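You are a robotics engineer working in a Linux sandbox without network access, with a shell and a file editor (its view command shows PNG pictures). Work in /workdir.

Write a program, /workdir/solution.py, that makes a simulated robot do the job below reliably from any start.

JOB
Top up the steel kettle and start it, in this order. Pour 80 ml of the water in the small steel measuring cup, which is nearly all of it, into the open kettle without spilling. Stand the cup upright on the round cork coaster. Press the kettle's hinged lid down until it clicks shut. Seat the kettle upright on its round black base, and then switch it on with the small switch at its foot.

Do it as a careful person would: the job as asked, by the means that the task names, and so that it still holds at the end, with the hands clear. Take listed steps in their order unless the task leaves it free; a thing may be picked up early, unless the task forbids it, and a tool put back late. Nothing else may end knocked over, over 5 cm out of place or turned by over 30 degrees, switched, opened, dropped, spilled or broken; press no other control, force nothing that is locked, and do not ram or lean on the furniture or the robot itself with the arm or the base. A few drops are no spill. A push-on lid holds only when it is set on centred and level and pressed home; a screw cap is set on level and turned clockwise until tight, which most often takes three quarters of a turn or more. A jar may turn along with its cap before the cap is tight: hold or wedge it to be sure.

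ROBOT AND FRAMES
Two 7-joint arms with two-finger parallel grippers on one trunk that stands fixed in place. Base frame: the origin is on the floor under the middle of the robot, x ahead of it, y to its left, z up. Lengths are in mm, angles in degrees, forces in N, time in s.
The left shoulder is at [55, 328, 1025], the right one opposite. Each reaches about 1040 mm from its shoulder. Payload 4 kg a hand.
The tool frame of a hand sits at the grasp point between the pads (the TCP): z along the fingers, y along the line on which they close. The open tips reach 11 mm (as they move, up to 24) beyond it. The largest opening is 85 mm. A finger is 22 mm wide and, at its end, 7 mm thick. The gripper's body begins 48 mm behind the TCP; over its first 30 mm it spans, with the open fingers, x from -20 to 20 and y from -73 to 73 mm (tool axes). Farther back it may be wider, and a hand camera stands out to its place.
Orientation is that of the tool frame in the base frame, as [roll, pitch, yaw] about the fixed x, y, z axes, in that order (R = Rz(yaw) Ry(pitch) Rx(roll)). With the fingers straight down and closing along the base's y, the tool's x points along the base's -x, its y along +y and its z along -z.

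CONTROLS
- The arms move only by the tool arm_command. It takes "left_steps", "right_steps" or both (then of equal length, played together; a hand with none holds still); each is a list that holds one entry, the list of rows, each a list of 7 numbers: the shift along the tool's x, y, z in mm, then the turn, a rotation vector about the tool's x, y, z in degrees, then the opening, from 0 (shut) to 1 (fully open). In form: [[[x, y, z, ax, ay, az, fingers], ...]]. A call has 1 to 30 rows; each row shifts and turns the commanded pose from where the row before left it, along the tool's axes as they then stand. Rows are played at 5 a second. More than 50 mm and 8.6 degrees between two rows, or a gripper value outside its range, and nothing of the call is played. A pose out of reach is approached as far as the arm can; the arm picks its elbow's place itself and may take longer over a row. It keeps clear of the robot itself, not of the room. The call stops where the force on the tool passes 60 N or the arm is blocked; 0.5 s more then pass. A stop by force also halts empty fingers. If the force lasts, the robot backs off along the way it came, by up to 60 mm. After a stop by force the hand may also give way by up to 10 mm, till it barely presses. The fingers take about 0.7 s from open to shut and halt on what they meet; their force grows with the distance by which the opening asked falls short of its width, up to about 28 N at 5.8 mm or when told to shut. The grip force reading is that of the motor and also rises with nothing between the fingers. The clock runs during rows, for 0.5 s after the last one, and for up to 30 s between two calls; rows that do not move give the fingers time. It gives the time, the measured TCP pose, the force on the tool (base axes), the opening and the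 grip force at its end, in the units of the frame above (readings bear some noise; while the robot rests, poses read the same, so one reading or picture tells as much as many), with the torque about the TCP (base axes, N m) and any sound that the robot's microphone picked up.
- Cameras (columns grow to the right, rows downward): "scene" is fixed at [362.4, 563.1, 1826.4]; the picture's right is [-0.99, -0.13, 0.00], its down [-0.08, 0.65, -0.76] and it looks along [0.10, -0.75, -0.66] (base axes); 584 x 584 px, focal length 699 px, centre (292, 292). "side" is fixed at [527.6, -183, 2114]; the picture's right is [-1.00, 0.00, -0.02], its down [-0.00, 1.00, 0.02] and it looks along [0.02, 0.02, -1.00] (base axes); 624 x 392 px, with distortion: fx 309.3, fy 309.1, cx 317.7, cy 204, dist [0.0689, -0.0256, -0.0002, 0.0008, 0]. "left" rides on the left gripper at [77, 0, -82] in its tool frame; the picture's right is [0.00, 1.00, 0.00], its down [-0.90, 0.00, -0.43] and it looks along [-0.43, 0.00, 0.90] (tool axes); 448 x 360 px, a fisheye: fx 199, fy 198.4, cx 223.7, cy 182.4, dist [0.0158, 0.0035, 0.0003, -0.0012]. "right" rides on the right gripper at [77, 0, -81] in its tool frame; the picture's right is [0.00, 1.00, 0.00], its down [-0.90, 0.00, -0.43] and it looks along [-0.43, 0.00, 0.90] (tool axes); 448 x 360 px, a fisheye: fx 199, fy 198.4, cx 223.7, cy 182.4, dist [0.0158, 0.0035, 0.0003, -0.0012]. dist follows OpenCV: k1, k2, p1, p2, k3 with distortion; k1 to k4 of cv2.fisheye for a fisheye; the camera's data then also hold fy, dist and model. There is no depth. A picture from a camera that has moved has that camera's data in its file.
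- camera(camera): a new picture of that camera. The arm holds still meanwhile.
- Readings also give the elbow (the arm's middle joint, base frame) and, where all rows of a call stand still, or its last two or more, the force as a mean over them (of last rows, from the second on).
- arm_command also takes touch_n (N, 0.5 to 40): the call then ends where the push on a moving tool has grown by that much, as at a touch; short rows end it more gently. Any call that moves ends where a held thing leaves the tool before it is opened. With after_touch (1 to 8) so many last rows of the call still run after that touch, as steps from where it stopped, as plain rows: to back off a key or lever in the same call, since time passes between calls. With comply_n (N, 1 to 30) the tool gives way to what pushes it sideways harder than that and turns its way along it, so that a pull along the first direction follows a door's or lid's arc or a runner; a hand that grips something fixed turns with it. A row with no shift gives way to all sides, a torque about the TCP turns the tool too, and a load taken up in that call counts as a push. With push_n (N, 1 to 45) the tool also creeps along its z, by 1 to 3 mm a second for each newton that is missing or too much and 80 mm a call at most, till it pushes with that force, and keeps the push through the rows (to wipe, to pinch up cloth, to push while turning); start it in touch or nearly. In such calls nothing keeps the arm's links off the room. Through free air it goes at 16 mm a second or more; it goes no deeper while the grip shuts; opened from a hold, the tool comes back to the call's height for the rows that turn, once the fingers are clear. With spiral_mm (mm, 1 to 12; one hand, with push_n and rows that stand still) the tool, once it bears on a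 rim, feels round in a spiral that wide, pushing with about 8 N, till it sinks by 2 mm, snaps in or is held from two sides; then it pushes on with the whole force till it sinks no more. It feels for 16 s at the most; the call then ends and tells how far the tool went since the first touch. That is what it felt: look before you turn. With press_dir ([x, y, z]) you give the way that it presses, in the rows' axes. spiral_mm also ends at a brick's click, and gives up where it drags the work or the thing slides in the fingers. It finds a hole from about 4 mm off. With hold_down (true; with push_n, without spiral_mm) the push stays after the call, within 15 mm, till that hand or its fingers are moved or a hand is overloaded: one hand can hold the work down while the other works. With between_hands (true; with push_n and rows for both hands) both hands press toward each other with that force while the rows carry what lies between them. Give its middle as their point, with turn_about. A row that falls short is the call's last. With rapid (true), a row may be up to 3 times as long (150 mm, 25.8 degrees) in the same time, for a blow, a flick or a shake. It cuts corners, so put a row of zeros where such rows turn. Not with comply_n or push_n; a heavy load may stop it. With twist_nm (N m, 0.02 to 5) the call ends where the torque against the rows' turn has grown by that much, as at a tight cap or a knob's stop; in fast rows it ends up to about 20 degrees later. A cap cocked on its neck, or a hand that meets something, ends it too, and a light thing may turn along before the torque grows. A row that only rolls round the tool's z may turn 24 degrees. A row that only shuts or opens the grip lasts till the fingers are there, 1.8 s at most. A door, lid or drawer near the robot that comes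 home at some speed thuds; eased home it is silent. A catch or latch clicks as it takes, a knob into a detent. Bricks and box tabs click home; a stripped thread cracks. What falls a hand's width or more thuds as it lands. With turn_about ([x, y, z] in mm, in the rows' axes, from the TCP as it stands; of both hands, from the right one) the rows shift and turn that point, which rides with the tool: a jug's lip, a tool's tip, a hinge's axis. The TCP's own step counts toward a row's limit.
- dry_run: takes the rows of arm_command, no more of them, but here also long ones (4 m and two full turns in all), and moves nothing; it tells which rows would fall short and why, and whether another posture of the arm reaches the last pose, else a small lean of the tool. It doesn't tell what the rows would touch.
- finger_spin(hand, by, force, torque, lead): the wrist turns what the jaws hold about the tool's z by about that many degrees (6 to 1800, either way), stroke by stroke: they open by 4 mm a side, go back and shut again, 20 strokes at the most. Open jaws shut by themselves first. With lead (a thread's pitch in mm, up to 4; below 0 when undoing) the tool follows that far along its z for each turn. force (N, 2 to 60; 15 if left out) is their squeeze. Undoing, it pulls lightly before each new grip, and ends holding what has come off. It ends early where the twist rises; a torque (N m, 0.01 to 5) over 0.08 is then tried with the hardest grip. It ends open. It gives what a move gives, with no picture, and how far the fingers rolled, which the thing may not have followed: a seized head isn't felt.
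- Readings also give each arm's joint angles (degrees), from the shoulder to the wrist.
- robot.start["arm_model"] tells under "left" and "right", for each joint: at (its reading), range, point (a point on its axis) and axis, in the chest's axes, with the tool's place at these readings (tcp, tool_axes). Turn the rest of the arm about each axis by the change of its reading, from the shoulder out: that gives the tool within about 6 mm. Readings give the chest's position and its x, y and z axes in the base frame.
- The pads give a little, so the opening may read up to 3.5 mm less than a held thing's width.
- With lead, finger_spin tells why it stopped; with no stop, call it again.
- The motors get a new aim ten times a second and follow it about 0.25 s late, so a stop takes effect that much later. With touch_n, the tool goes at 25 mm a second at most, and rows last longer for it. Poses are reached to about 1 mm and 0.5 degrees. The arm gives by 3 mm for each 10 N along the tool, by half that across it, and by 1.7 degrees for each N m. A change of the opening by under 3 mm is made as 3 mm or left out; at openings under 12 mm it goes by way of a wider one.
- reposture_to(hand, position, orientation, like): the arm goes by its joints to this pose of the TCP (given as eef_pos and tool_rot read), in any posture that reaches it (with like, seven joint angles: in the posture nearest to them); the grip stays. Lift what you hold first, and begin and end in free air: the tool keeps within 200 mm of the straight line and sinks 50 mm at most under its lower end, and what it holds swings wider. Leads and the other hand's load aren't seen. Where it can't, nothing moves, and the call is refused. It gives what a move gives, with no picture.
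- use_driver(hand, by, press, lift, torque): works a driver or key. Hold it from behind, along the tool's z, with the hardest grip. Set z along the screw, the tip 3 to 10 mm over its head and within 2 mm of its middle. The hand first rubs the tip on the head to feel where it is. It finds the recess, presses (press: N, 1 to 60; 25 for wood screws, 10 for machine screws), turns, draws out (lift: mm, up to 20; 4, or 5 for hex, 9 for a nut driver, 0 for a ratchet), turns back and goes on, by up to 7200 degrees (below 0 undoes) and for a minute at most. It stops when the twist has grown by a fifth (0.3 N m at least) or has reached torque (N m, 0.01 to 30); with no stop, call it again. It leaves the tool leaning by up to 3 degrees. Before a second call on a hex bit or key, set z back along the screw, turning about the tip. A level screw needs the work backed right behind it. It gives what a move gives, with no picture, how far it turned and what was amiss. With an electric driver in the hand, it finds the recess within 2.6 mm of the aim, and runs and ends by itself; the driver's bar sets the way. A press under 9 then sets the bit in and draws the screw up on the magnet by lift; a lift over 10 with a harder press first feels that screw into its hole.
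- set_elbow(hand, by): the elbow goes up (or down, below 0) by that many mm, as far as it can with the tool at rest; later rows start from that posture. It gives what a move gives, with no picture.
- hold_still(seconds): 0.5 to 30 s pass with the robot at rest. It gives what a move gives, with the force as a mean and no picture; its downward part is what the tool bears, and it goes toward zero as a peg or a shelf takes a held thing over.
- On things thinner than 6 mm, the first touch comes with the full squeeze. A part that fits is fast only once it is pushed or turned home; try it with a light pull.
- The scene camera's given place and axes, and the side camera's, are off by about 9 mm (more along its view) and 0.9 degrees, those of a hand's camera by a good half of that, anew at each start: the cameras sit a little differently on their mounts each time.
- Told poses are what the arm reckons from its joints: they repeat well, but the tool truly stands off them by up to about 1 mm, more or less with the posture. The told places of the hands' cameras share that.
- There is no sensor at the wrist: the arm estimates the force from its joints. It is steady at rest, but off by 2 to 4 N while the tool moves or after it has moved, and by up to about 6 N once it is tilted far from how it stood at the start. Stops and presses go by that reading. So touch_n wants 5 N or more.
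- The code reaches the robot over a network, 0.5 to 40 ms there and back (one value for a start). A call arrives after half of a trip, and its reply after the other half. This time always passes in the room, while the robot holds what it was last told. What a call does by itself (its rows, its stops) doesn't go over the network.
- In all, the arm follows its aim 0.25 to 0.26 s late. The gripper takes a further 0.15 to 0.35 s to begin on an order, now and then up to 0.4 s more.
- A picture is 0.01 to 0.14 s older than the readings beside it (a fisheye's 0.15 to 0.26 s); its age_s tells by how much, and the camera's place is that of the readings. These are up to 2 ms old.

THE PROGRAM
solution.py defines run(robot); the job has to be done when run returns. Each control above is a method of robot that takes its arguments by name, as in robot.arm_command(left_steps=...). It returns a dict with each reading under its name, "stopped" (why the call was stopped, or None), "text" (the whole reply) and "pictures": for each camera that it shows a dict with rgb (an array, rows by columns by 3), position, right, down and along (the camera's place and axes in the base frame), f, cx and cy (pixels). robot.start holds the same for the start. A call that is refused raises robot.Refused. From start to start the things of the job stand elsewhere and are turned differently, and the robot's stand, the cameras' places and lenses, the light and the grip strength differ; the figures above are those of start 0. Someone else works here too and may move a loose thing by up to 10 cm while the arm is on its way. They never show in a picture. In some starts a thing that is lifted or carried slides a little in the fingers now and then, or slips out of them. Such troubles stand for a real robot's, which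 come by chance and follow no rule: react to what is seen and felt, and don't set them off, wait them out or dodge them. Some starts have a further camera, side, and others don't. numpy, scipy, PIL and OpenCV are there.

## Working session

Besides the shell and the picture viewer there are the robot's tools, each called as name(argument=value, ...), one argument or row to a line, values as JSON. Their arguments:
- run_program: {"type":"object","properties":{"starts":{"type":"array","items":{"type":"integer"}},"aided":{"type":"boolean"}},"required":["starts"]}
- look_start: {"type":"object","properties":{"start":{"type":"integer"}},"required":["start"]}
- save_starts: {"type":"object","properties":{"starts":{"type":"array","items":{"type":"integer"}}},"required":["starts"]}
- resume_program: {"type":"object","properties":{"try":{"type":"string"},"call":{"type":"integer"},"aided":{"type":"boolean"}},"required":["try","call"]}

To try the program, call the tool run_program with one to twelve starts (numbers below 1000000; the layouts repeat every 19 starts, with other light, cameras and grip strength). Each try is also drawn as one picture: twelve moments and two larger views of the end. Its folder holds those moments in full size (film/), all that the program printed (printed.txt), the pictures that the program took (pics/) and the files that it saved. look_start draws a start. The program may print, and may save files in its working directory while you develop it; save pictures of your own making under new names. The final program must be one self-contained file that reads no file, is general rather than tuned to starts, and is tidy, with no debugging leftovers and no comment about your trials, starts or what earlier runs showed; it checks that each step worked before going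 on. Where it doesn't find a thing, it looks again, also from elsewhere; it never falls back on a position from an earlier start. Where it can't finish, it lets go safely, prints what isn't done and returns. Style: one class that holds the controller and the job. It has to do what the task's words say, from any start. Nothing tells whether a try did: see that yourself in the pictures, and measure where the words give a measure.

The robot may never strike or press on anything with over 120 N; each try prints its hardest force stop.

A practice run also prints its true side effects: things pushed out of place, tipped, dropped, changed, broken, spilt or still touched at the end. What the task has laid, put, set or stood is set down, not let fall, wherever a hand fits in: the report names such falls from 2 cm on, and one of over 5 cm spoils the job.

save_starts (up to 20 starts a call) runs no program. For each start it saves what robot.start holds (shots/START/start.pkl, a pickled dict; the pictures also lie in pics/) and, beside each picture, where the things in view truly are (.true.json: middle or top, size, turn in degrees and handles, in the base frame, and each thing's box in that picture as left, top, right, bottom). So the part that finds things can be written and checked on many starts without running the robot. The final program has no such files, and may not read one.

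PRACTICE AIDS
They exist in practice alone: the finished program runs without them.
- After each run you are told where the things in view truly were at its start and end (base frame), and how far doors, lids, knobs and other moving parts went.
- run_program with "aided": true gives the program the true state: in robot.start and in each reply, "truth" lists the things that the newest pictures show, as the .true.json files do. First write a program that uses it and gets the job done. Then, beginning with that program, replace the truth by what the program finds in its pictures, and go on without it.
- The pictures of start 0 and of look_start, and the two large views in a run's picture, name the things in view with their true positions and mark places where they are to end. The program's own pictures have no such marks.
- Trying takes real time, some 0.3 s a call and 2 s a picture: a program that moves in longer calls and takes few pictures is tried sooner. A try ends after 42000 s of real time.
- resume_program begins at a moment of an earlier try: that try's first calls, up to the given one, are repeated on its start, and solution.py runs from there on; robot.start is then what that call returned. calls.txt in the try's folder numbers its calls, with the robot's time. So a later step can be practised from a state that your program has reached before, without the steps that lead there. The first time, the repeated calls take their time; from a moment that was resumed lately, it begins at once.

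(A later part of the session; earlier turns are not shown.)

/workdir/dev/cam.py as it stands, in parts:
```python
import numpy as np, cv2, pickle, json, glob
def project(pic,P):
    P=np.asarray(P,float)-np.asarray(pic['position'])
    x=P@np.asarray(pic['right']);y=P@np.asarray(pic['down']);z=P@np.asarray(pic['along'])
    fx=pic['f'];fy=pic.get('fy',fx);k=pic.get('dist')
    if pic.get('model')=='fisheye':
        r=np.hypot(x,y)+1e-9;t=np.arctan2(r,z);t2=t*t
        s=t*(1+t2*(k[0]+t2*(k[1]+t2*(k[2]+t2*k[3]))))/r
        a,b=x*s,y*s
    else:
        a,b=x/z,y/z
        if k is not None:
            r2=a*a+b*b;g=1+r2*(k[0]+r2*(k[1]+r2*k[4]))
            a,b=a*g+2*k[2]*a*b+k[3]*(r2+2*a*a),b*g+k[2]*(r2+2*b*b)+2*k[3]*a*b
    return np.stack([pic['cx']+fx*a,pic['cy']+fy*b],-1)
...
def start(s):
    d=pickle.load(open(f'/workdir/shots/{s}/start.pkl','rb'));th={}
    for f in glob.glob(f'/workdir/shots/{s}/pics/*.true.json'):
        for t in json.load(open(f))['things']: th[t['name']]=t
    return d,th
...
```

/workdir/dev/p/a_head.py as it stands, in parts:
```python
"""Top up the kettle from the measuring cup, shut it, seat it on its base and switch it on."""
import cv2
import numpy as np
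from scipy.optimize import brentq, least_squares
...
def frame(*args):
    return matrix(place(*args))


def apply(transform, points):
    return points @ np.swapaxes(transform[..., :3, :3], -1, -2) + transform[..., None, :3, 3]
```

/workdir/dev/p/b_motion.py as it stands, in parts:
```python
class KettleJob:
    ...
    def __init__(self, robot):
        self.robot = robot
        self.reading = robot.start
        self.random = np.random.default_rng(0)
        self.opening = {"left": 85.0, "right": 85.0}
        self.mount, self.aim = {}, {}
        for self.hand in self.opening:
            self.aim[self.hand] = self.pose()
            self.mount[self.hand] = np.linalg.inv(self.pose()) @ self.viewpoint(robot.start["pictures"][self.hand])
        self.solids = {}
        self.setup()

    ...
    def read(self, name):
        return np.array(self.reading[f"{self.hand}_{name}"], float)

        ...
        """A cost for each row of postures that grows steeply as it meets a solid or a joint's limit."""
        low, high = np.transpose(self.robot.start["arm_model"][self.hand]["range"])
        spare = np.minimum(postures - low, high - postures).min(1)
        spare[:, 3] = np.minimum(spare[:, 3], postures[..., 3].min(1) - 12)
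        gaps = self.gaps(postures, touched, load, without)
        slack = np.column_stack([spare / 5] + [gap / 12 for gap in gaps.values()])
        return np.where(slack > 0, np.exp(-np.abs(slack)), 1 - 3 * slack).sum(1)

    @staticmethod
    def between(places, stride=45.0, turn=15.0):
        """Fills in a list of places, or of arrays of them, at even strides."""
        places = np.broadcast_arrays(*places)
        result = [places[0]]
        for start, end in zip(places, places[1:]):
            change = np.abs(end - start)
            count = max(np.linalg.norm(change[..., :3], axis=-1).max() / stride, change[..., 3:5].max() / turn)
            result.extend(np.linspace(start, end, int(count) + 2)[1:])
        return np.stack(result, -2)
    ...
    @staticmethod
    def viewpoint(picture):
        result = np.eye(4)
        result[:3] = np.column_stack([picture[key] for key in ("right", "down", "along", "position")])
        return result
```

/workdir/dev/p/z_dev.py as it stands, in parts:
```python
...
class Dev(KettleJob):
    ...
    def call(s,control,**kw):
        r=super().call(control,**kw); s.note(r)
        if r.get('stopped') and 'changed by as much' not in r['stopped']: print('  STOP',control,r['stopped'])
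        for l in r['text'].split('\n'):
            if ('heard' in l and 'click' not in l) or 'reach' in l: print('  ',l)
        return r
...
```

View /workdir/dev/a.jpg

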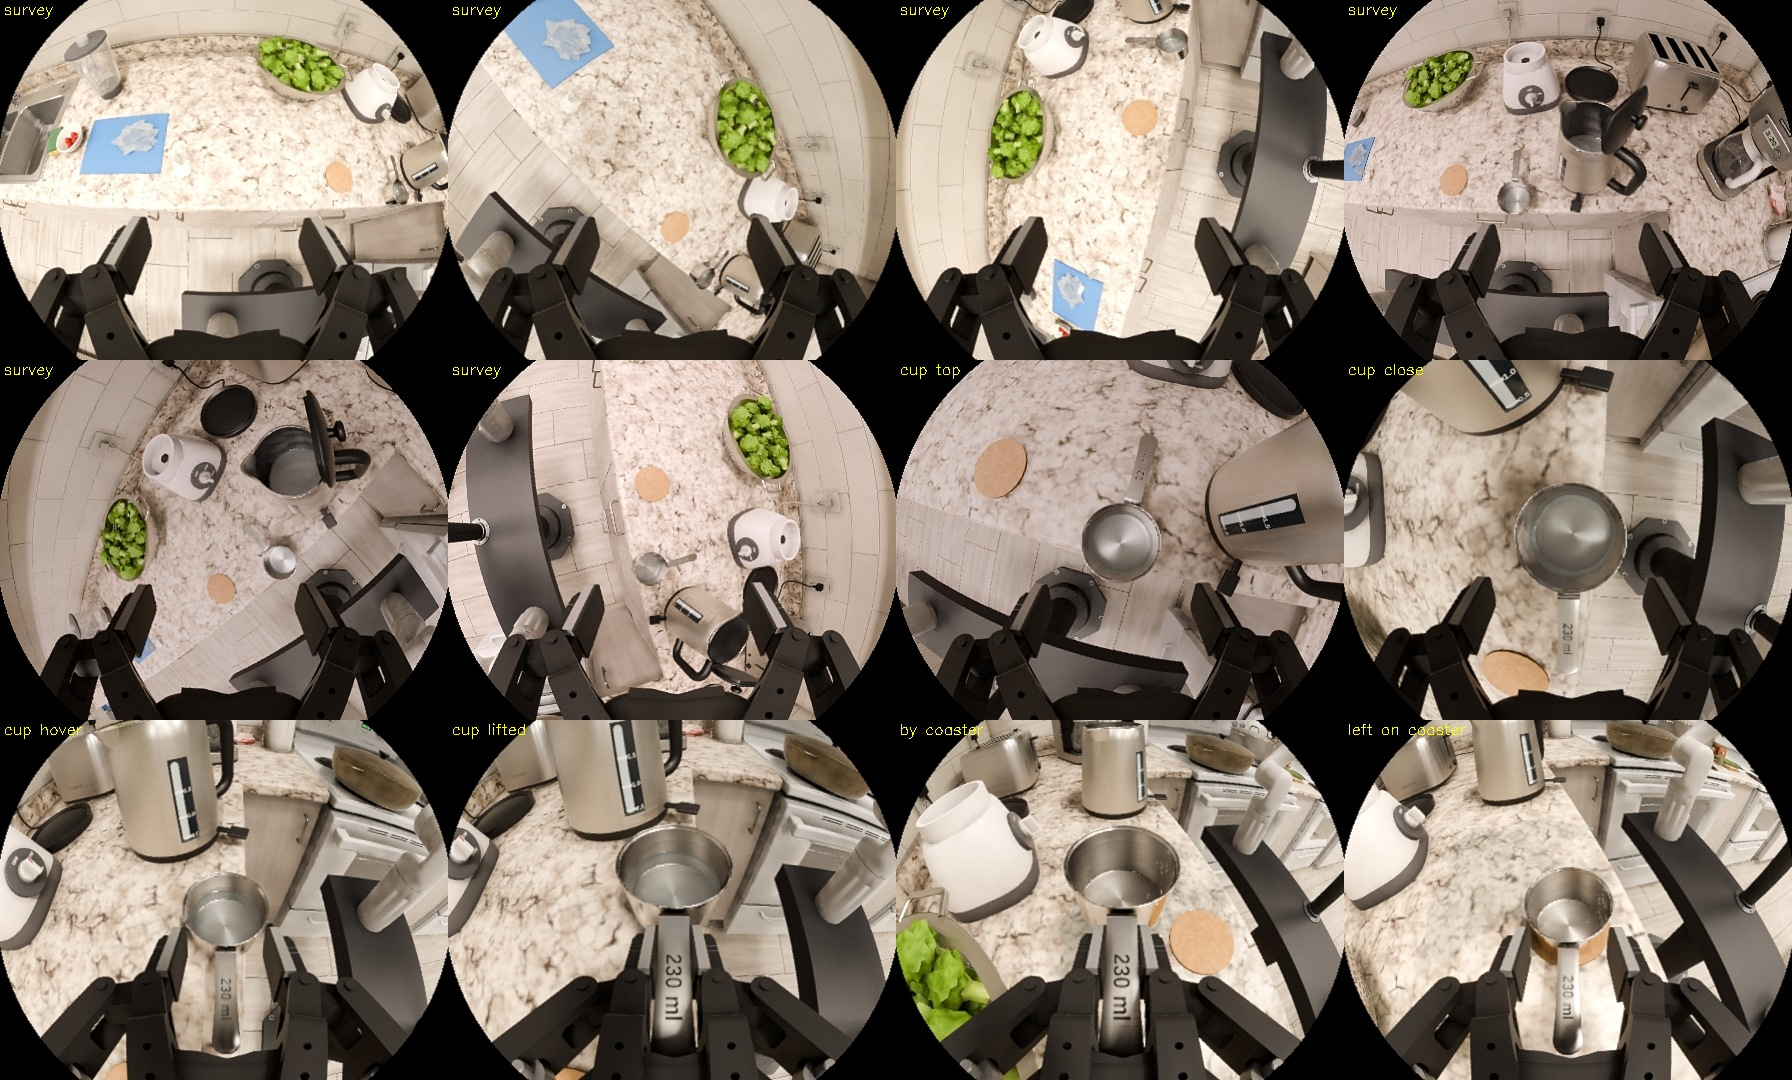

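```bash
cd /workdir && cat > dev/p/c_1camera.py <<'EOF'
    # ---------------------------------------------------------------- cameras

    @staticmethod
    def viewpoint(picture):
        result = np.eye(4)
        result[:3] = np.column_stack([picture[key] for key in ("right", "down", "along", "position")])
        return result

    def look(self, hand=None):
        hand = hand or self.hand
        return self.view(self.call("camera", camera=hand)["pictures"][hand], hand)

    def view(self, picture, hand):
        """A picture with its camera's true pose and the pixels that neither lens rim nor fingers hide."""
        view = dict(picture, hand=hand, told=self.viewpoint(picture), edges={})
        view["pose"] = view["told"] @ self.correction[hand]
        rows, columns = np.indices(picture["rgb"].shape[:2])
        free = np.uint8(np.hypot(columns - view["cx"], rows - view["cy"]) < 1.08 * view["f"])
        wide = self.reading[hand + "_grip_width"] / 2
        tip = 12 + 13 * np.sqrt(max(0.0, 1 - (wide / 44) ** 2))
        within = dict(view, pose=self.mount[hand] @ self.correction[hand])
        for side in (-1, 1):
            for box in (((-12, wide - 1, tip - 40), (12, wide + 9, tip + 1)),
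                        ((-15, wide + 1, tip - 62), (15, wide + 30, tip - 36)),
                        ((-21, 0, -60), (21, wide + 14, -42 + (tip - 12) / 2))):
                corners = np.stack(np.meshgrid(*np.linspace(*box, 3).T), -1).reshape(-1, 3) * [1, side, 1]
                cv2.fillConvexPoly(free, cv2.convexHull(np.int32(project(within, corners))), 0)
        view["free"] = cv2.erode(free, np.ones((5, 5)), borderValue=0)
        return view

    def calibrate(self, views):
        """Finds how the camera really sits on its mount: the counter's grain must agree in all views."""
        grid = np.stack(np.meshgrid(np.arange(280, 1000, 2.0), np.arange(-800, 800, 2.0), self.COUNTER), -1)[:, :, 0]
        plans, pairs = [], []
        for view in views:
            pixels = project(view, grid)
            grey = sample(cv2.cvtColor(view["rgb"], cv2.COLOR_RGB2GRAY).astype(np.float32), pixels)
            grain = cv2.GaussianBlur(grey, None, 1) - cv2.GaussianBlur(grey, None, 5)
            grain /= np.sqrt(cv2.GaussianBlur(grain ** 2, None, 8) + 4)
            plans.append((view, np.uint8(np.clip(128 + 45 * grain, 0, 255)),
                          cv2.erode(sample(view["free"], pixels), np.ones((19, 19)))))
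        for (one, first, free), (other, second, also) in combinations(plans, 2):
            spots = cv2.goodFeaturesToTrack(first, 700, 0.03, 7, mask=free & also)
            if spots is None:
                continue
            found, kept, misfit = cv2.calcOpticalFlowPyrLK(first, second, spots, None, winSize=(19, 19), maxLevel=2)
            good = ((kept > 0) & (misfit < 18))[:, 0] & (np.abs(found - spots).max((1, 2)) < 16)
            pairs.append([(view["told"], apply(np.linalg.inv(view["pose"]), sample(grid, where[good])[:, 0]))
                          for view, where in ((one, spots), (other, found)) if good.any()])

        def correction(change):
            result = frame(change[:3])
            result[:3, :3] = Rotation.from_rotvec(change[3:] / 6, degrees=True).as_matrix()
            return result

        def on_counter(pose, rays):
            rays = rays @ pose[:3, :3].T
            return pose[:2, 3] + rays[:, :2] * (self.COUNTER - pose[2, 3]) / rays[:, 2:]

        def mismatch(change):
            turned = correction(change)
            ends = [[on_counter(told @ turned, rays) for told, rays in pair] for pair in pairs if pair]
            return np.concatenate([(one - other).ravel() for one, other in ends] + [change / 6])

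        change = np.zeros(6)
        for scale in (5.0, 1.0):
            change = least_squares(mismatch, change, loss="cauchy", f_scale=scale).x
        self.cal_debug = (change.round(1), len(mismatch(change)) // 2, np.median(np.abs(mismatch(change))).round(2), (np.abs(mismatch(change)) < 1.5).mean().round(2))
        self.correction[views[0]["hand"]] = correction(change)
        for view in views:
            view["pose"] = view["told"] @ correction(change)

EOF
python - <<'EOF'
s=open('dev/p/a_head.py').read()
if 'def project' not in s:
    s=s.replace('import cv2\n','from itertools import combinations\n\nimport cv2\n')
    s=s.rstrip('\n')+'''


def project(view, points):
    """The pixels at which a fisheye view shows points."""
    pose = view["pose"].astype(np.float32)
    x, y, z = np.moveaxis((np.float32(points) - pose[:3, 3]) @ pose[:3, :3], -1, 0)
    off = np.hypot(x, y) + 1e-6
    angle = np.minimum(np.arctan2(off, z), 1.6)
    scale = angle / off * np.polyval(np.float32([*view["dist"][::-1], 1]), angle * angle)
    return np.stack([view["cx"] + view["f"] * scale * x, view["cy"] + view["fy"] * scale * y], -1)


def sample(image, pixels):
    """An image's values at any array of pixels; zero outside it."""
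    flat = np.float32(pixels).reshape(-1, 2)
    rows = np.pad(flat, ((0, -len(flat) % 1024), (0, 0))).reshape(-1, 1024, 2)
    values = cv2.remap(image, rows, None, cv2.INTER_LINEAR).reshape(-1, *image.shape[2:])
    return values[:len(flat)].reshape(pixels.shape[:-1] + image.shape[2:])


'''
    open('dev/p/a_head.py','w').write(s)
s=open('dev/p/b_motion.py').read()
if 'def viewpoint' in s:
    s=s[:s.index('    @staticmethod\n    def viewpoint')]
    s=s.replace("        self.solids = {}\n","        self.correction = {hand: np.eye(4) for hand in self.opening}\n        self.solids = {}\n")
    open('dev/p/b_motion.py','w').write(s)
EOF
cat > dev/off.py <<'EOF'
import sys,time,glob,pickle,os; sys.path.insert(0,'/workdir/dev')
from cam import start
os.chdir('/workdir')
exec(''.join(open(f).read() for f in ['dev/p/a_head.py','dev/p/b_motion.py']+sorted(glob.glob('dev/p/c_*.py'))+['dev/p/d_job.py','dev/p/z_dev.py']))
np.set_printoptions(suppress=True,linewidth=200)
class R: pass
def load(run,cal=True):
    S=pickle.load(open(glob.glob('runs/'+run+'*')[0]+'/shots.pkl','rb')); r=R(); r.start=start(0)[0]; j=Dev(r)
    def mk(s):
        j.reading=s['read']; j.hand=s['cam']; j.mount[j.hand]=np.linalg.inv(j.pose())@j.viewpoint(s['pic'])
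        v=j.view(s['pic'],s['cam']); v.update(tag=s['tag'],truth=s['truth'],seen=s['seen'],tool=j.pose(),run=run); return v
    S=[s for s in S if s['cam'] in('left','right')]
    if cal:
        for h in ('left','right'):
            vs=[mk(s) for s in S if s['tag']=='survey' and s['cam']==h]
            if len(vs)>2: j.calibrate(vs)
    return j,[mk(s) for s in S]
def sheet(ims,cols,name='dev/a.jpg'):
    H=max(i.shape[0] for i in ims);W=max(i.shape[1] for i in ims);t=[]
    for i in ims: a=np.zeros((H,W,3),np.uint8);a[:i.shape[0],:i.shape[1]]=i;t.append(a)
    while len(t)%cols:t.append(np.zeros((H,W,3),np.uint8))
    cv2.imwrite(name,np.vstack([np.hstack(t[k:k+cols]) for k in range(0,len(t),cols)]),[1,92])
EOF
cat > dev/t1.py <<'EOF'
exec(open('/workdir/dev/off.py').read())
for run in ('023_start2','023_start19','023_start24','023_start32','010_start0'):
    j,V=load(run,False)
    for h in ('left','right'):
        t0=time.time(); vs=[v for v in V if v['hand']==h and v['tag']=='survey']; j.calibrate(vs); print(run,h,j.cal_debug,round(time.time()-t0,1),end=' ')
        vs+=[v for v in V if v['hand']==h and v['tag'] in('cup close','kettle top','base','kettle turned','cup top','cup hover','watch base')]
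        for v in vs: v['pose']=v['told']@j.correction[h]
        j.calibrate(vs); print(len(vs),j.cal_debug)
j,V=load('023_start19'); ims=[]
for t in ('survey','cup hover','cup lifted','over switch'):
    v=[v for v in V if v['tag']==t][0]; im=v['rgb'][...,::-1].copy(); im[v['free']==0,2]//=2; im[v['free']==0,2]+=100; ims.append(im)
sheet(ims,4)
EOF
python dev/t1.py
```

```text
023_start2 left (array([-2.7,  0.7, -5. ,  0.2, -0. ,  1.6]), 1278, np.float64(0.27), np.float64(0.97)) 0.1 6 (array([-3.4, -1.3, -4.1, -0.9,  0.3,  2.5]), 3564, np.float64(0.48), np.float64(0.92))
023_start2 right (array([-0.3,  6.6, -5.5,  0.2, -0.8, -0.2]), 988, np.float64(0.46), np.float64(0.9)) 0.1 6 (array([-0.8,  8.3, -5.1,  1.1, -0.7, -0.3]), 4033, np.float64(0.85), np.float64(0.74))
023_start19 left (array([ 0.1,  4.3, 10.2, -2. , -0. , -2.3]), 1558, np.float64(0.41), np.float64(0.94)) 0.1 6 (array([-0.5,  3.9, 11.5, -2.1,  0.3, -2.5]), 3963, np.float64(0.5), np.float64(0.89))
023_start19 right (array([0.2, 0.1, 4.1, 2.7, 1.6, 1.9]), 1211, np.float64(0.29), np.float64(0.94)) 0.1 7 (array([ 0.2, -0.6,  3.6,  2.3,  1.7,  2.4]), 5523, np.float64(0.59), np.float64(0.84))
023_start24 left (array([ 0. ,  4.9,  3.3, -3.5,  2.3,  1.9]), 1319, np.float64(0.68), np.float64(0.79)) 0.1 6 (array([-0.3,  4.4,  4.2, -3.8,  2.6,  1.8]), 3511, np.float64(0.65), np.float64(0.78))
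023_start24 right (array([ 3. ,  2.4,  2.7, -2. ,  2.7, -4.4]), 1145, np.float64(0.25), np.float64(0.94)) 0.1 7 (array([ 2.9,  1.2,  1.4, -2.7,  2.7, -4.5]), 5466, np.float64(0.7), np.float64(0.75))
023_start32 left (array([-0.1,  1.5, -2.4,  3.1, -0.7, -1.9]), 1487, np.float64(0.3), np.float64(0.95)) 0.1 5 (array([-0.3,  0.1, -1.9,  2.4, -0.7, -1.9]), 1947, np.float64(0.4), np.float64(0.94))
023_start32 right (array([-4.2, -2.1,  6.5,  0. ,  1.8,  2.3]), 1211, np.float64(0.39), np.float64(0.91)) 0.1 4 (array([-4.4, -1.9,  4.4,  0. ,  1.8,  1.4]), 2402, np.float64(0.61), np.float64(0.87))
010_start0 left (array([ 1.7,  4.9, -2.6, -0. , -2.5,  2. ]), 1542, np.float64(0.38), np.float64(0.92)) 0.1 4 (array([ 1.6,  5.7, -2.2,  0.4, -2.4,  1.6]), 1933, np.float64(0.44), np.float64(0.86))
010_start0 right (array([-0.8, -6.6,  1.6, -2.1, -0.6, -3.4]), 1234, np.float64(0.4), np.float64(0.89)) 0.1 6 (array([-0.8, -6.5,  1.4, -1.9, -0.6, -3.6]), 4078, np.float64(0.51), np.float64(0.87))
```

View /workdir/dev/a.jpg

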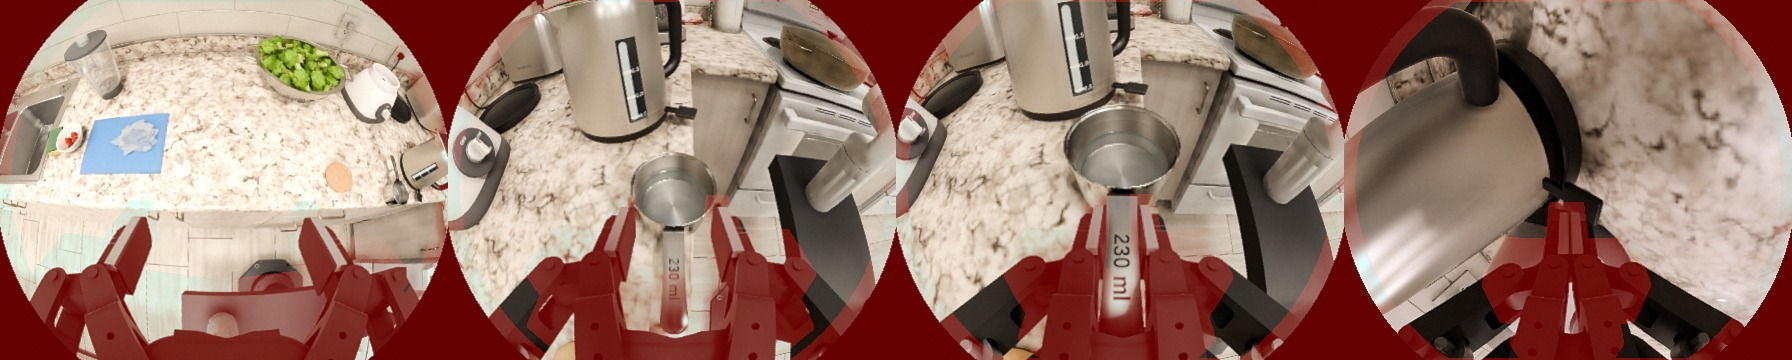

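```bash
cd /workdir; ls dev dev/p runs | head -120; cat dev/mk.sh; cat dev/p/a_head.py dev/p/b_motion.py
```

```text
dev:
a.jpg
a.png
b.jpg
cam.py
e1.py
e10.py
e11.py
e12.py
e2.py
e3.py
e4.py
e5.py
e6.py
e7.py
e8.py
e9.py
fitnull.py
kin.py
lib0.py
m0.jpg
m12.jpg
m18.jpg
m6.jpg
mk.sh
mont.py
off.py
offk.py
offplan.py
offplan2.py
p
sh.py
summ.py
t1.py
t2.py
tab.py
tl.py

dev/p:
a_head.py
b_motion.py
c_1camera.py
d_job.py
z_dev.py

runs:
002_start2
003_start2
004_start2
005_start2
006_start2
007_start2
008_start1
009_start1
010_start0
011_start0
012_start0
013_start12
013_start14
013_start9
014_start12
014_start14
015_start12
015_start14
016_start12
017_start12
018_start11
018_start14
019_start14
020_start11
020_start14
021_start11
022_start11
023_start19
023_start2
023_start24
023_start32
#!/bin/bash
cd /workdir/dev; cat p/a_head.py p/b_motion.py $(ls p/c_*.py 2>/dev/null) p/d_job.py p/z_dev.py $1 > ../solution.py
"""Top up the kettle from the measuring cup, shut it, seat it on its base and switch it on."""
from itertools import combinations

import cv2
import numpy as np
from scipy.optimize import brentq, least_squares
from scipy.spatial.transform import Rotation

UP = np.array([0.0, 0.0, 1.0])
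DOWN = np.diag([1.0, -1.0, -1.0, 1.0])  # turns an upright frame into a hand that points down


def heading(degrees):
    angle = np.radians(degrees)
    return np.stack([np.cos(angle), np.sin(angle), np.zeros_like(angle)], -1)


def bearing(vector):
    return np.degrees(np.arctan2(vector[1], vector[0]))


def wrap(degrees):
    return (degrees + 180.0) % 360.0 - 180.0


def place(point, azimuth=0.0, tilt=0.0, toward=0.0):
    """Six numbers for a frame at a point, with x along an azimuth, tipped toward a heading."""
    point = np.asarray(point, float)
    parts = np.broadcast_arrays(point[..., 0], point[..., 1], point[..., 2], azimuth, tilt, toward)
    return np.stack(parts, -1)


def matrix(places):
    """The 4 x 4 transforms of places."""
    flat = places.reshape(-1, 6)
    angles = np.column_stack([flat[:, 5], flat[:, 4], flat[:, 3] - flat[:, 5]])
    result = np.tile(np.eye(4), (len(flat), 1, 1))
    result[:, :3, :3] = Rotation.from_euler("ZYZ", angles, degrees=True).as_matrix()
    result[:, :3, 3] = flat[:, :3]
    return result.reshape(places.shape[:-1] + (4, 4))


def frame(*args):
    return matrix(place(*args))


def apply(transform, points):
    return points @ np.swapaxes(transform[..., :3, :3], -1, -2) + transform[..., None, :3, 3]


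def project(view, points):
    """The pixels at which a fisheye view shows points."""
    pose = view["pose"].astype(np.float32)
    x, y, z = np.moveaxis((np.float32(points) - pose[:3, 3]) @ pose[:3, :3], -1, 0)
    off = np.hypot(x, y) + 1e-6
    angle = np.minimum(np.arctan2(off, z), 1.6)
    scale = angle / off * np.polyval(np.float32([*view["dist"][::-1], 1]), angle * angle)
    return np.stack([view["cx"] + view["f"] * scale * x, view["cy"] + view["fy"] * scale * y], -1)


def sample(image, pixels):
    """An image's values at any array of pixels; zero outside it."""
    flat = np.float32(pixels).reshape(-1, 2)
    rows = np.pad(flat, ((0, -len(flat) % 1024), (0, 0))).reshape(-1, 1024, 2)
    values = cv2.remap(image, rows, None, cv2.INTER_LINEAR).reshape(-1, *image.shape[2:])
    return values[:len(flat)].reshape(pixels.shape[:-1] + image.shape[2:])


class KettleJob:
    """The left hand pours and puts the cup away; the right one shuts, seats and starts the kettle."""

    COUNTER = 914.0
    REST = np.array([0.0, -33.0, 0.0, 97.0, 0.0, 72.0, 0.0])
    SURVEY = np.array([REST, [8, -10, 0, 74, 0, 82, -60], [33, -12, 0, 76, 0, 85, 50]])
    # Balls (x, y, z, radius) that cover the hand behind its fingers, in the tool frame.
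    HAND = np.array([[0, 40, -62, 24], [0, -40, -62, 24], [0, 0, -105, 44], [0, 0, -160, 45],
                     [0, 0, -230, 47], [80, 0, -92, 26], [48, 0, -125, 26], [52, 0, -180, 34],
                     [52, 0, -235, 34], [-42, 0, -130, 28]], float)

    def __init__(self, robot):
        self.robot = robot
        self.reading = robot.start
        self.random = np.random.default_rng(0)
        self.opening = {"left": 85.0, "right": 85.0}
        self.mount, self.aim = {}, {}
        for self.hand in self.opening:
            self.aim[self.hand] = self.pose()
            self.mount[self.hand] = np.linalg.inv(self.pose()) @ self.viewpoint(robot.start["pictures"][self.hand])
        self.correction = {hand: np.eye(4) for hand in self.opening}
        self.solids = {}
        self.setup()

    # ---------------------------------------------------------------- controls

    def call(self, control, **arguments):
        self.reading = {**self.reading, **getattr(self.robot, control)(**arguments)}
        return self.reading

    def read(self, name):
        return np.array(self.reading[f"{self.hand}_{name}"], float)

    def pose(self):
        result = np.eye(4)
        result[:3, :3] = Rotation.from_euler("xyz", self.read("tool_rot"), degrees=True).as_matrix()
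        result[:3, 3] = self.read("eef_pos")
        return result

    def move(self, poses, speed=150.0, turning=35.0, **feel):
        """Moves the tool through poses at mm/s and deg/s; tells whether it went without a stop."""
        now, rows = self.aim[self.hand], []
        for goal in np.reshape(poses, (-1, 4, 4)):
            turn = Rotation.from_matrix(now[:3, :3].T @ goal[:3, :3]).as_rotvec(degrees=True)
            shift = goal[:3, 3] - now[:3, 3]
            count = int(5 * max(np.linalg.norm(shift) / speed, np.linalg.norm(turn) / turning)) + 1
            axes = now[:3, :3]
            for _ in range(count):
                rows.append([*(shift @ axes / count), *(turn / count), self.opening[self.hand] / 85])
                axes = axes @ Rotation.from_rotvec(turn / count, degrees=True).as_matrix()
            now = goal
        for part in np.array_split(np.array(rows), (len(rows) + 29) // 30):
            if self.call("arm_command", **{self.hand + "_steps": [part.tolist()]}, **feel)["stopped"]:
                self.aim[self.hand] = self.pose()
                return False
        self.aim[self.hand] = now
        return True

    def shift(self, offset, speed=100.0, **feel):
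        return self.move(frame(offset) @ self.pose(), speed, **feel)

    def follow(self, places, grip, speed=120.0, turning=30.0, **feel):
        """Moves a thing that the tool holds by grip through places."""
        poses = matrix(self.between(places, speed / 5, turning / 5)) @ grip
        return self.move(poses, min(speed * 2, 240), min(turning * 2, 42), **feel)

    def fingers(self, opening):
        """Sets the opening and returns the width that the fingers reach."""
        self.opening[self.hand] = opening
        any(self.move(self.aim[self.hand]) for _ in range(3))
        return self.read("grip_width")

    def reposture(self, posture):
        goal = self.forward(posture)[0]
        angles = Rotation.from_matrix(goal[:3, :3]).as_euler("xyz", degrees=True)
        self.call("reposture_to", hand=self.hand, position=goal[:3, 3].tolist(),
                  orientation=angles.tolist(), like=posture.tolist())
        self.aim[self.hand] = self.pose()
        if self.reading["stopped"]:
            raise RuntimeError("the arm was stopped on its way")

    def swing(self, posture):
        """Goes straight through joint space, in stages short enough to leave the way no choice."""
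        start = self.read("joint angles")
        for stage in np.linspace(start, posture, int(np.abs(posture - start).max() / 60) + 2)[1:]:
            self.reposture(stage)

    def travel(self, posture):
        """Takes the empty hand to a posture: directly, by way of rest, or after drawing back first."""
        for _ in range(3):
            here = self.read("joint angles")
            ways = np.linspace([here, here, self.REST], [posture, self.REST, posture], 40, axis=1)
            direct, out, back = self.strain(ways)
            ends = self.strain(np.array([[here], [posture]])).max()
            if min(direct, out) < ends + 0.4:
                break
            self.move(frame(25 * UP) @ self.pose() @ frame(-50 * UP))
        if direct > ends + 0.15 and direct > max(out, back):
            self.swing(self.REST)
        self.swing(posture)

    def use(self, hand):
        """Makes this the working hand, and puts the other one to rest."""
        if hand != self.hand and np.abs(self.read("joint angles") - self.REST).max() > 5:
            self.travel(self.REST)
        self.hand = hand
        side = -330 if hand == "left" else 330
        self.block("resting hand", (-240, side - 80, 1240), (350, side + 80, 1600))
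        self.block("resting arm", (-240, side - 60, 0), (130, side + 60, 1600))

    # ---------------------------------------------------------------- planning

    def forward(self, postures):
        """The tool's pose and each joint's point and axis, for any array of postures."""
        model, chest = self.robot.start["arm_model"][self.hand], np.array(self.robot.start["chest position"])
        angles = np.radians(postures - model["at"])[..., None, None]
        turn, offset = np.eye(3), np.zeros(postures.shape[:-1] + (3,))
        points, axes = [], []
        for i, (pivot, axis) in enumerate(zip(model["point"] + chest, np.array(model["axis"]))):
            points.append(turn @ pivot + offset)
            axes.append(turn @ axis + 0 * offset)
            cross, angle = np.cross(np.eye(3), axis / np.linalg.norm(axis)), angles[..., i, :, :]
            turn = turn @ (np.eye(3) + np.sin(angle) * cross + (1 - np.cos(angle)) * (cross @ cross))
            offset = points[-1] - turn @ pivot
        pose = np.tile(np.eye(4), postures.shape[:-1] + (1, 1))
        pose[..., :3, :3] = turn @ np.transpose(model["tool_axes"])
        pose[..., :3, 3] = turn @ (model["tcp"] + chest) + offset
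        return pose, np.stack(points, -2), np.stack(axes, -2)

    def track(self, postures, goals, rounds):
        """Draws postures to goal poses with the least joint motion, as the arm itself does."""
        for _ in range(rounds):
            pose, points, axes = self.forward(postures)
            twist = Rotation.from_matrix(goals[:, :3, :3] @ pose[:, :3, :3].swapaxes(1, 2)).as_rotvec()
            error = np.hstack([(goals[:, :3, 3] - pose[:, :3, 3]) / 1000, twist])
            lever = np.concatenate([np.cross(axes, (pose[:, None, :3, 3] - points) / 1000), axes], 2)
            step = lever @ np.linalg.solve(lever.swapaxes(1, 2) @ lever + 2e-5 * np.eye(6), error[..., None])
            step = np.degrees(step[..., 0])
            postures = postures + step / np.maximum(1, np.abs(step).max(1, keepdims=True) / 35)
        return postures

    def block(self, name, low, high, within=np.eye(4), round_=False):
        """Enters a box, or the upright cylinder inside it, as something to keep clear of."""
        low, high = np.array(low, float), np.array(high, float)
        self.solids[name] = (np.linalg.inv(within @ frame((low + high) / 2)), (high - low) / 2, round_)

    def gaps(self, postures, touched=(), load=None, without=()):
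        """The least gap to each solid along each row of postures.

        The fingers and the load (centres of balls in the tool frame) may meet the solids touched."""
        pose, points, _ = self.forward(postures)
        arm = [points[..., a, :] * (1 - s) + points[..., b, :] * s
               for a, b, s in ((1, 3, 0.6), (1, 3, 1.0), (3, 5, 0.35), (3, 5, 0.7), (3, 5, 1.0))]
        spread = self.opening[self.hand] / 2
        balls = np.vstack([self.HAND, [[0, side * (spread + out), z, size] for side in (-1, 1)
                                       for out, z, size in ((0, 12, 12), (8, -12, 14), (12, -36, 17))]])
        parts = [np.stack(arm, -2), apply(pose, balls[:, :3])]
        radii = np.r_[[50.0] * len(arm), balls[:, 3]]
        if load is not None:
            parts.append(apply(pose, load[:, None]))
            radii = np.r_[radii, [12.0] * load.shape[1]]
        centres = np.concatenate(parts, -2).astype(np.float32)
        result = {}
        for name, (inverse, half, round_) in self.solids.items():
            if name.startswith(without):
                continue
            count = len(arm) + len(self.HAND) if name in touched else len(radii)
            inverse, half = inverse.astype(np.float32), half.astype(np.float32)
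            x, y, z = np.abs(inverse[:3, :3] @ centres[..., :count, :].reshape(-1, 3).T + inverse[:3, 3:])
            out = [np.hypot(x, y) - half[0], z - half[2]] if round_ else [x - half[0], y - half[1], z - half[2]]
            gap = np.sqrt(sum(np.maximum(part, 0) ** 2 for part in out)) + np.minimum(np.max(out, 0), 0)
            result[name] = (gap.reshape(len(postures), -1, count) - radii[:count]).min((1, 2))
        return result

    def strain(self, postures, touched=(), load=None, without=()):
        """A cost for each row of postures that grows steeply as it meets a solid or a joint's limit."""
        low, high = np.transpose(self.robot.start["arm_model"][self.hand]["range"])
        spare = np.minimum(postures - low, high - postures).min(1)
        spare[:, 3] = np.minimum(spare[:, 3], postures[..., 3].min(1) - 12)
        gaps = self.gaps(postures, touched, load, without)
        slack = np.column_stack([spare / 5] + [gap / 12 for gap in gaps.values()])
        return np.where(slack > 0, np.exp(-np.abs(slack)), 1 - 3 * slack).sum(1)

    @staticmethod
    def between(places, stride=45.0, turn=15.0):
        """Fills in a list of places, or of arrays of them, at even strides."""
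        places = np.broadcast_arrays(*places)
        result = [places[0]]
        for start, end in zip(places, places[1:]):
            change = np.abs(end - start)
            count = max(np.linalg.norm(change[..., :3], axis=-1).max() / stride, change[..., 3:5].max() / turn)
            result.extend(np.linspace(start, end, int(count) + 2)[1:])
        return np.stack(result, -2)

    def plan(self, route, ranges, touched=(), load=None, without=(), from_here=False):
        """Searches the ranges of a route's free choices, and the posture to begin it in.

        route(*choices) gives places, the tool's pose within them and a cost of its own;
        load holds points within those places. Returns the choices and the first posture."""
        low, high = np.array(ranges, float).T
        choices = self.random.uniform(low, high, (800, len(low)))
        seeds = self.REST + self.random.uniform(-1, 1, (800, 7)) * [80, 20, 80, 0, 90, 80, 175] + [0, 50, 0, 0, 0, -30, 0]
        for spread in (0.15, 0.08, 0.04, 0.0):
            places, grip, cost = route(*choices.T)
            grip = np.broadcast_to(grip, (len(choices), 4, 4))
            poses = matrix(self.between(places) + np.zeros((len(choices), 1, 1))) @ grip[:, None]
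            if from_here:
                postures = [self.track(np.tile(self.read("joint angles"), (len(choices), 1)), poses[:, 0], 2)]
            else:
                postures = [wrap(self.track(seeds, poses[:, 0], 14))]
                cost = cost + self.strain(np.linspace(self.REST, postures[0], 24, axis=1))
            for goals in poses.swapaxes(0, 1)[1:]:
                postures.append(self.track(postures[-1], goals, 2))
            postures = np.stack(postures, 1)
            carried = None if load is None else apply(np.linalg.inv(grip), load)
            miss = np.abs(self.forward(postures)[0] - poses)[..., :3, :] * [60, 60, 60, 1]
            travel = np.abs(np.diff(postures, axis=1)).sum((1, 2)) + np.abs(postures[:, 0] - self.REST).sum(1)
            cost = cost + self.strain(postures, touched, carried, without) + miss.max((1, 2, 3)) / 10 + travel / 3000
            parents = np.repeat(np.argsort(cost)[:20], 12)
            self.debug(spread, cost[parents[0]], choices[parents[0]], postures[parents[:1]], touched, None if carried is None else carried[parents[:1]], without)
            noise = self.random.normal(0, spread, (len(parents), len(low) + 7))
            noise[::12] = 0
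            choices = np.clip(choices[parents] + noise[:, 7:] * (high - low), low, high)
            seeds = postures[parents, 0] + noise[:, :7] * 150
        if cost.min() > 4:
            raise RuntimeError("no clear way was found")
        return choices[0], seeds[0]
```

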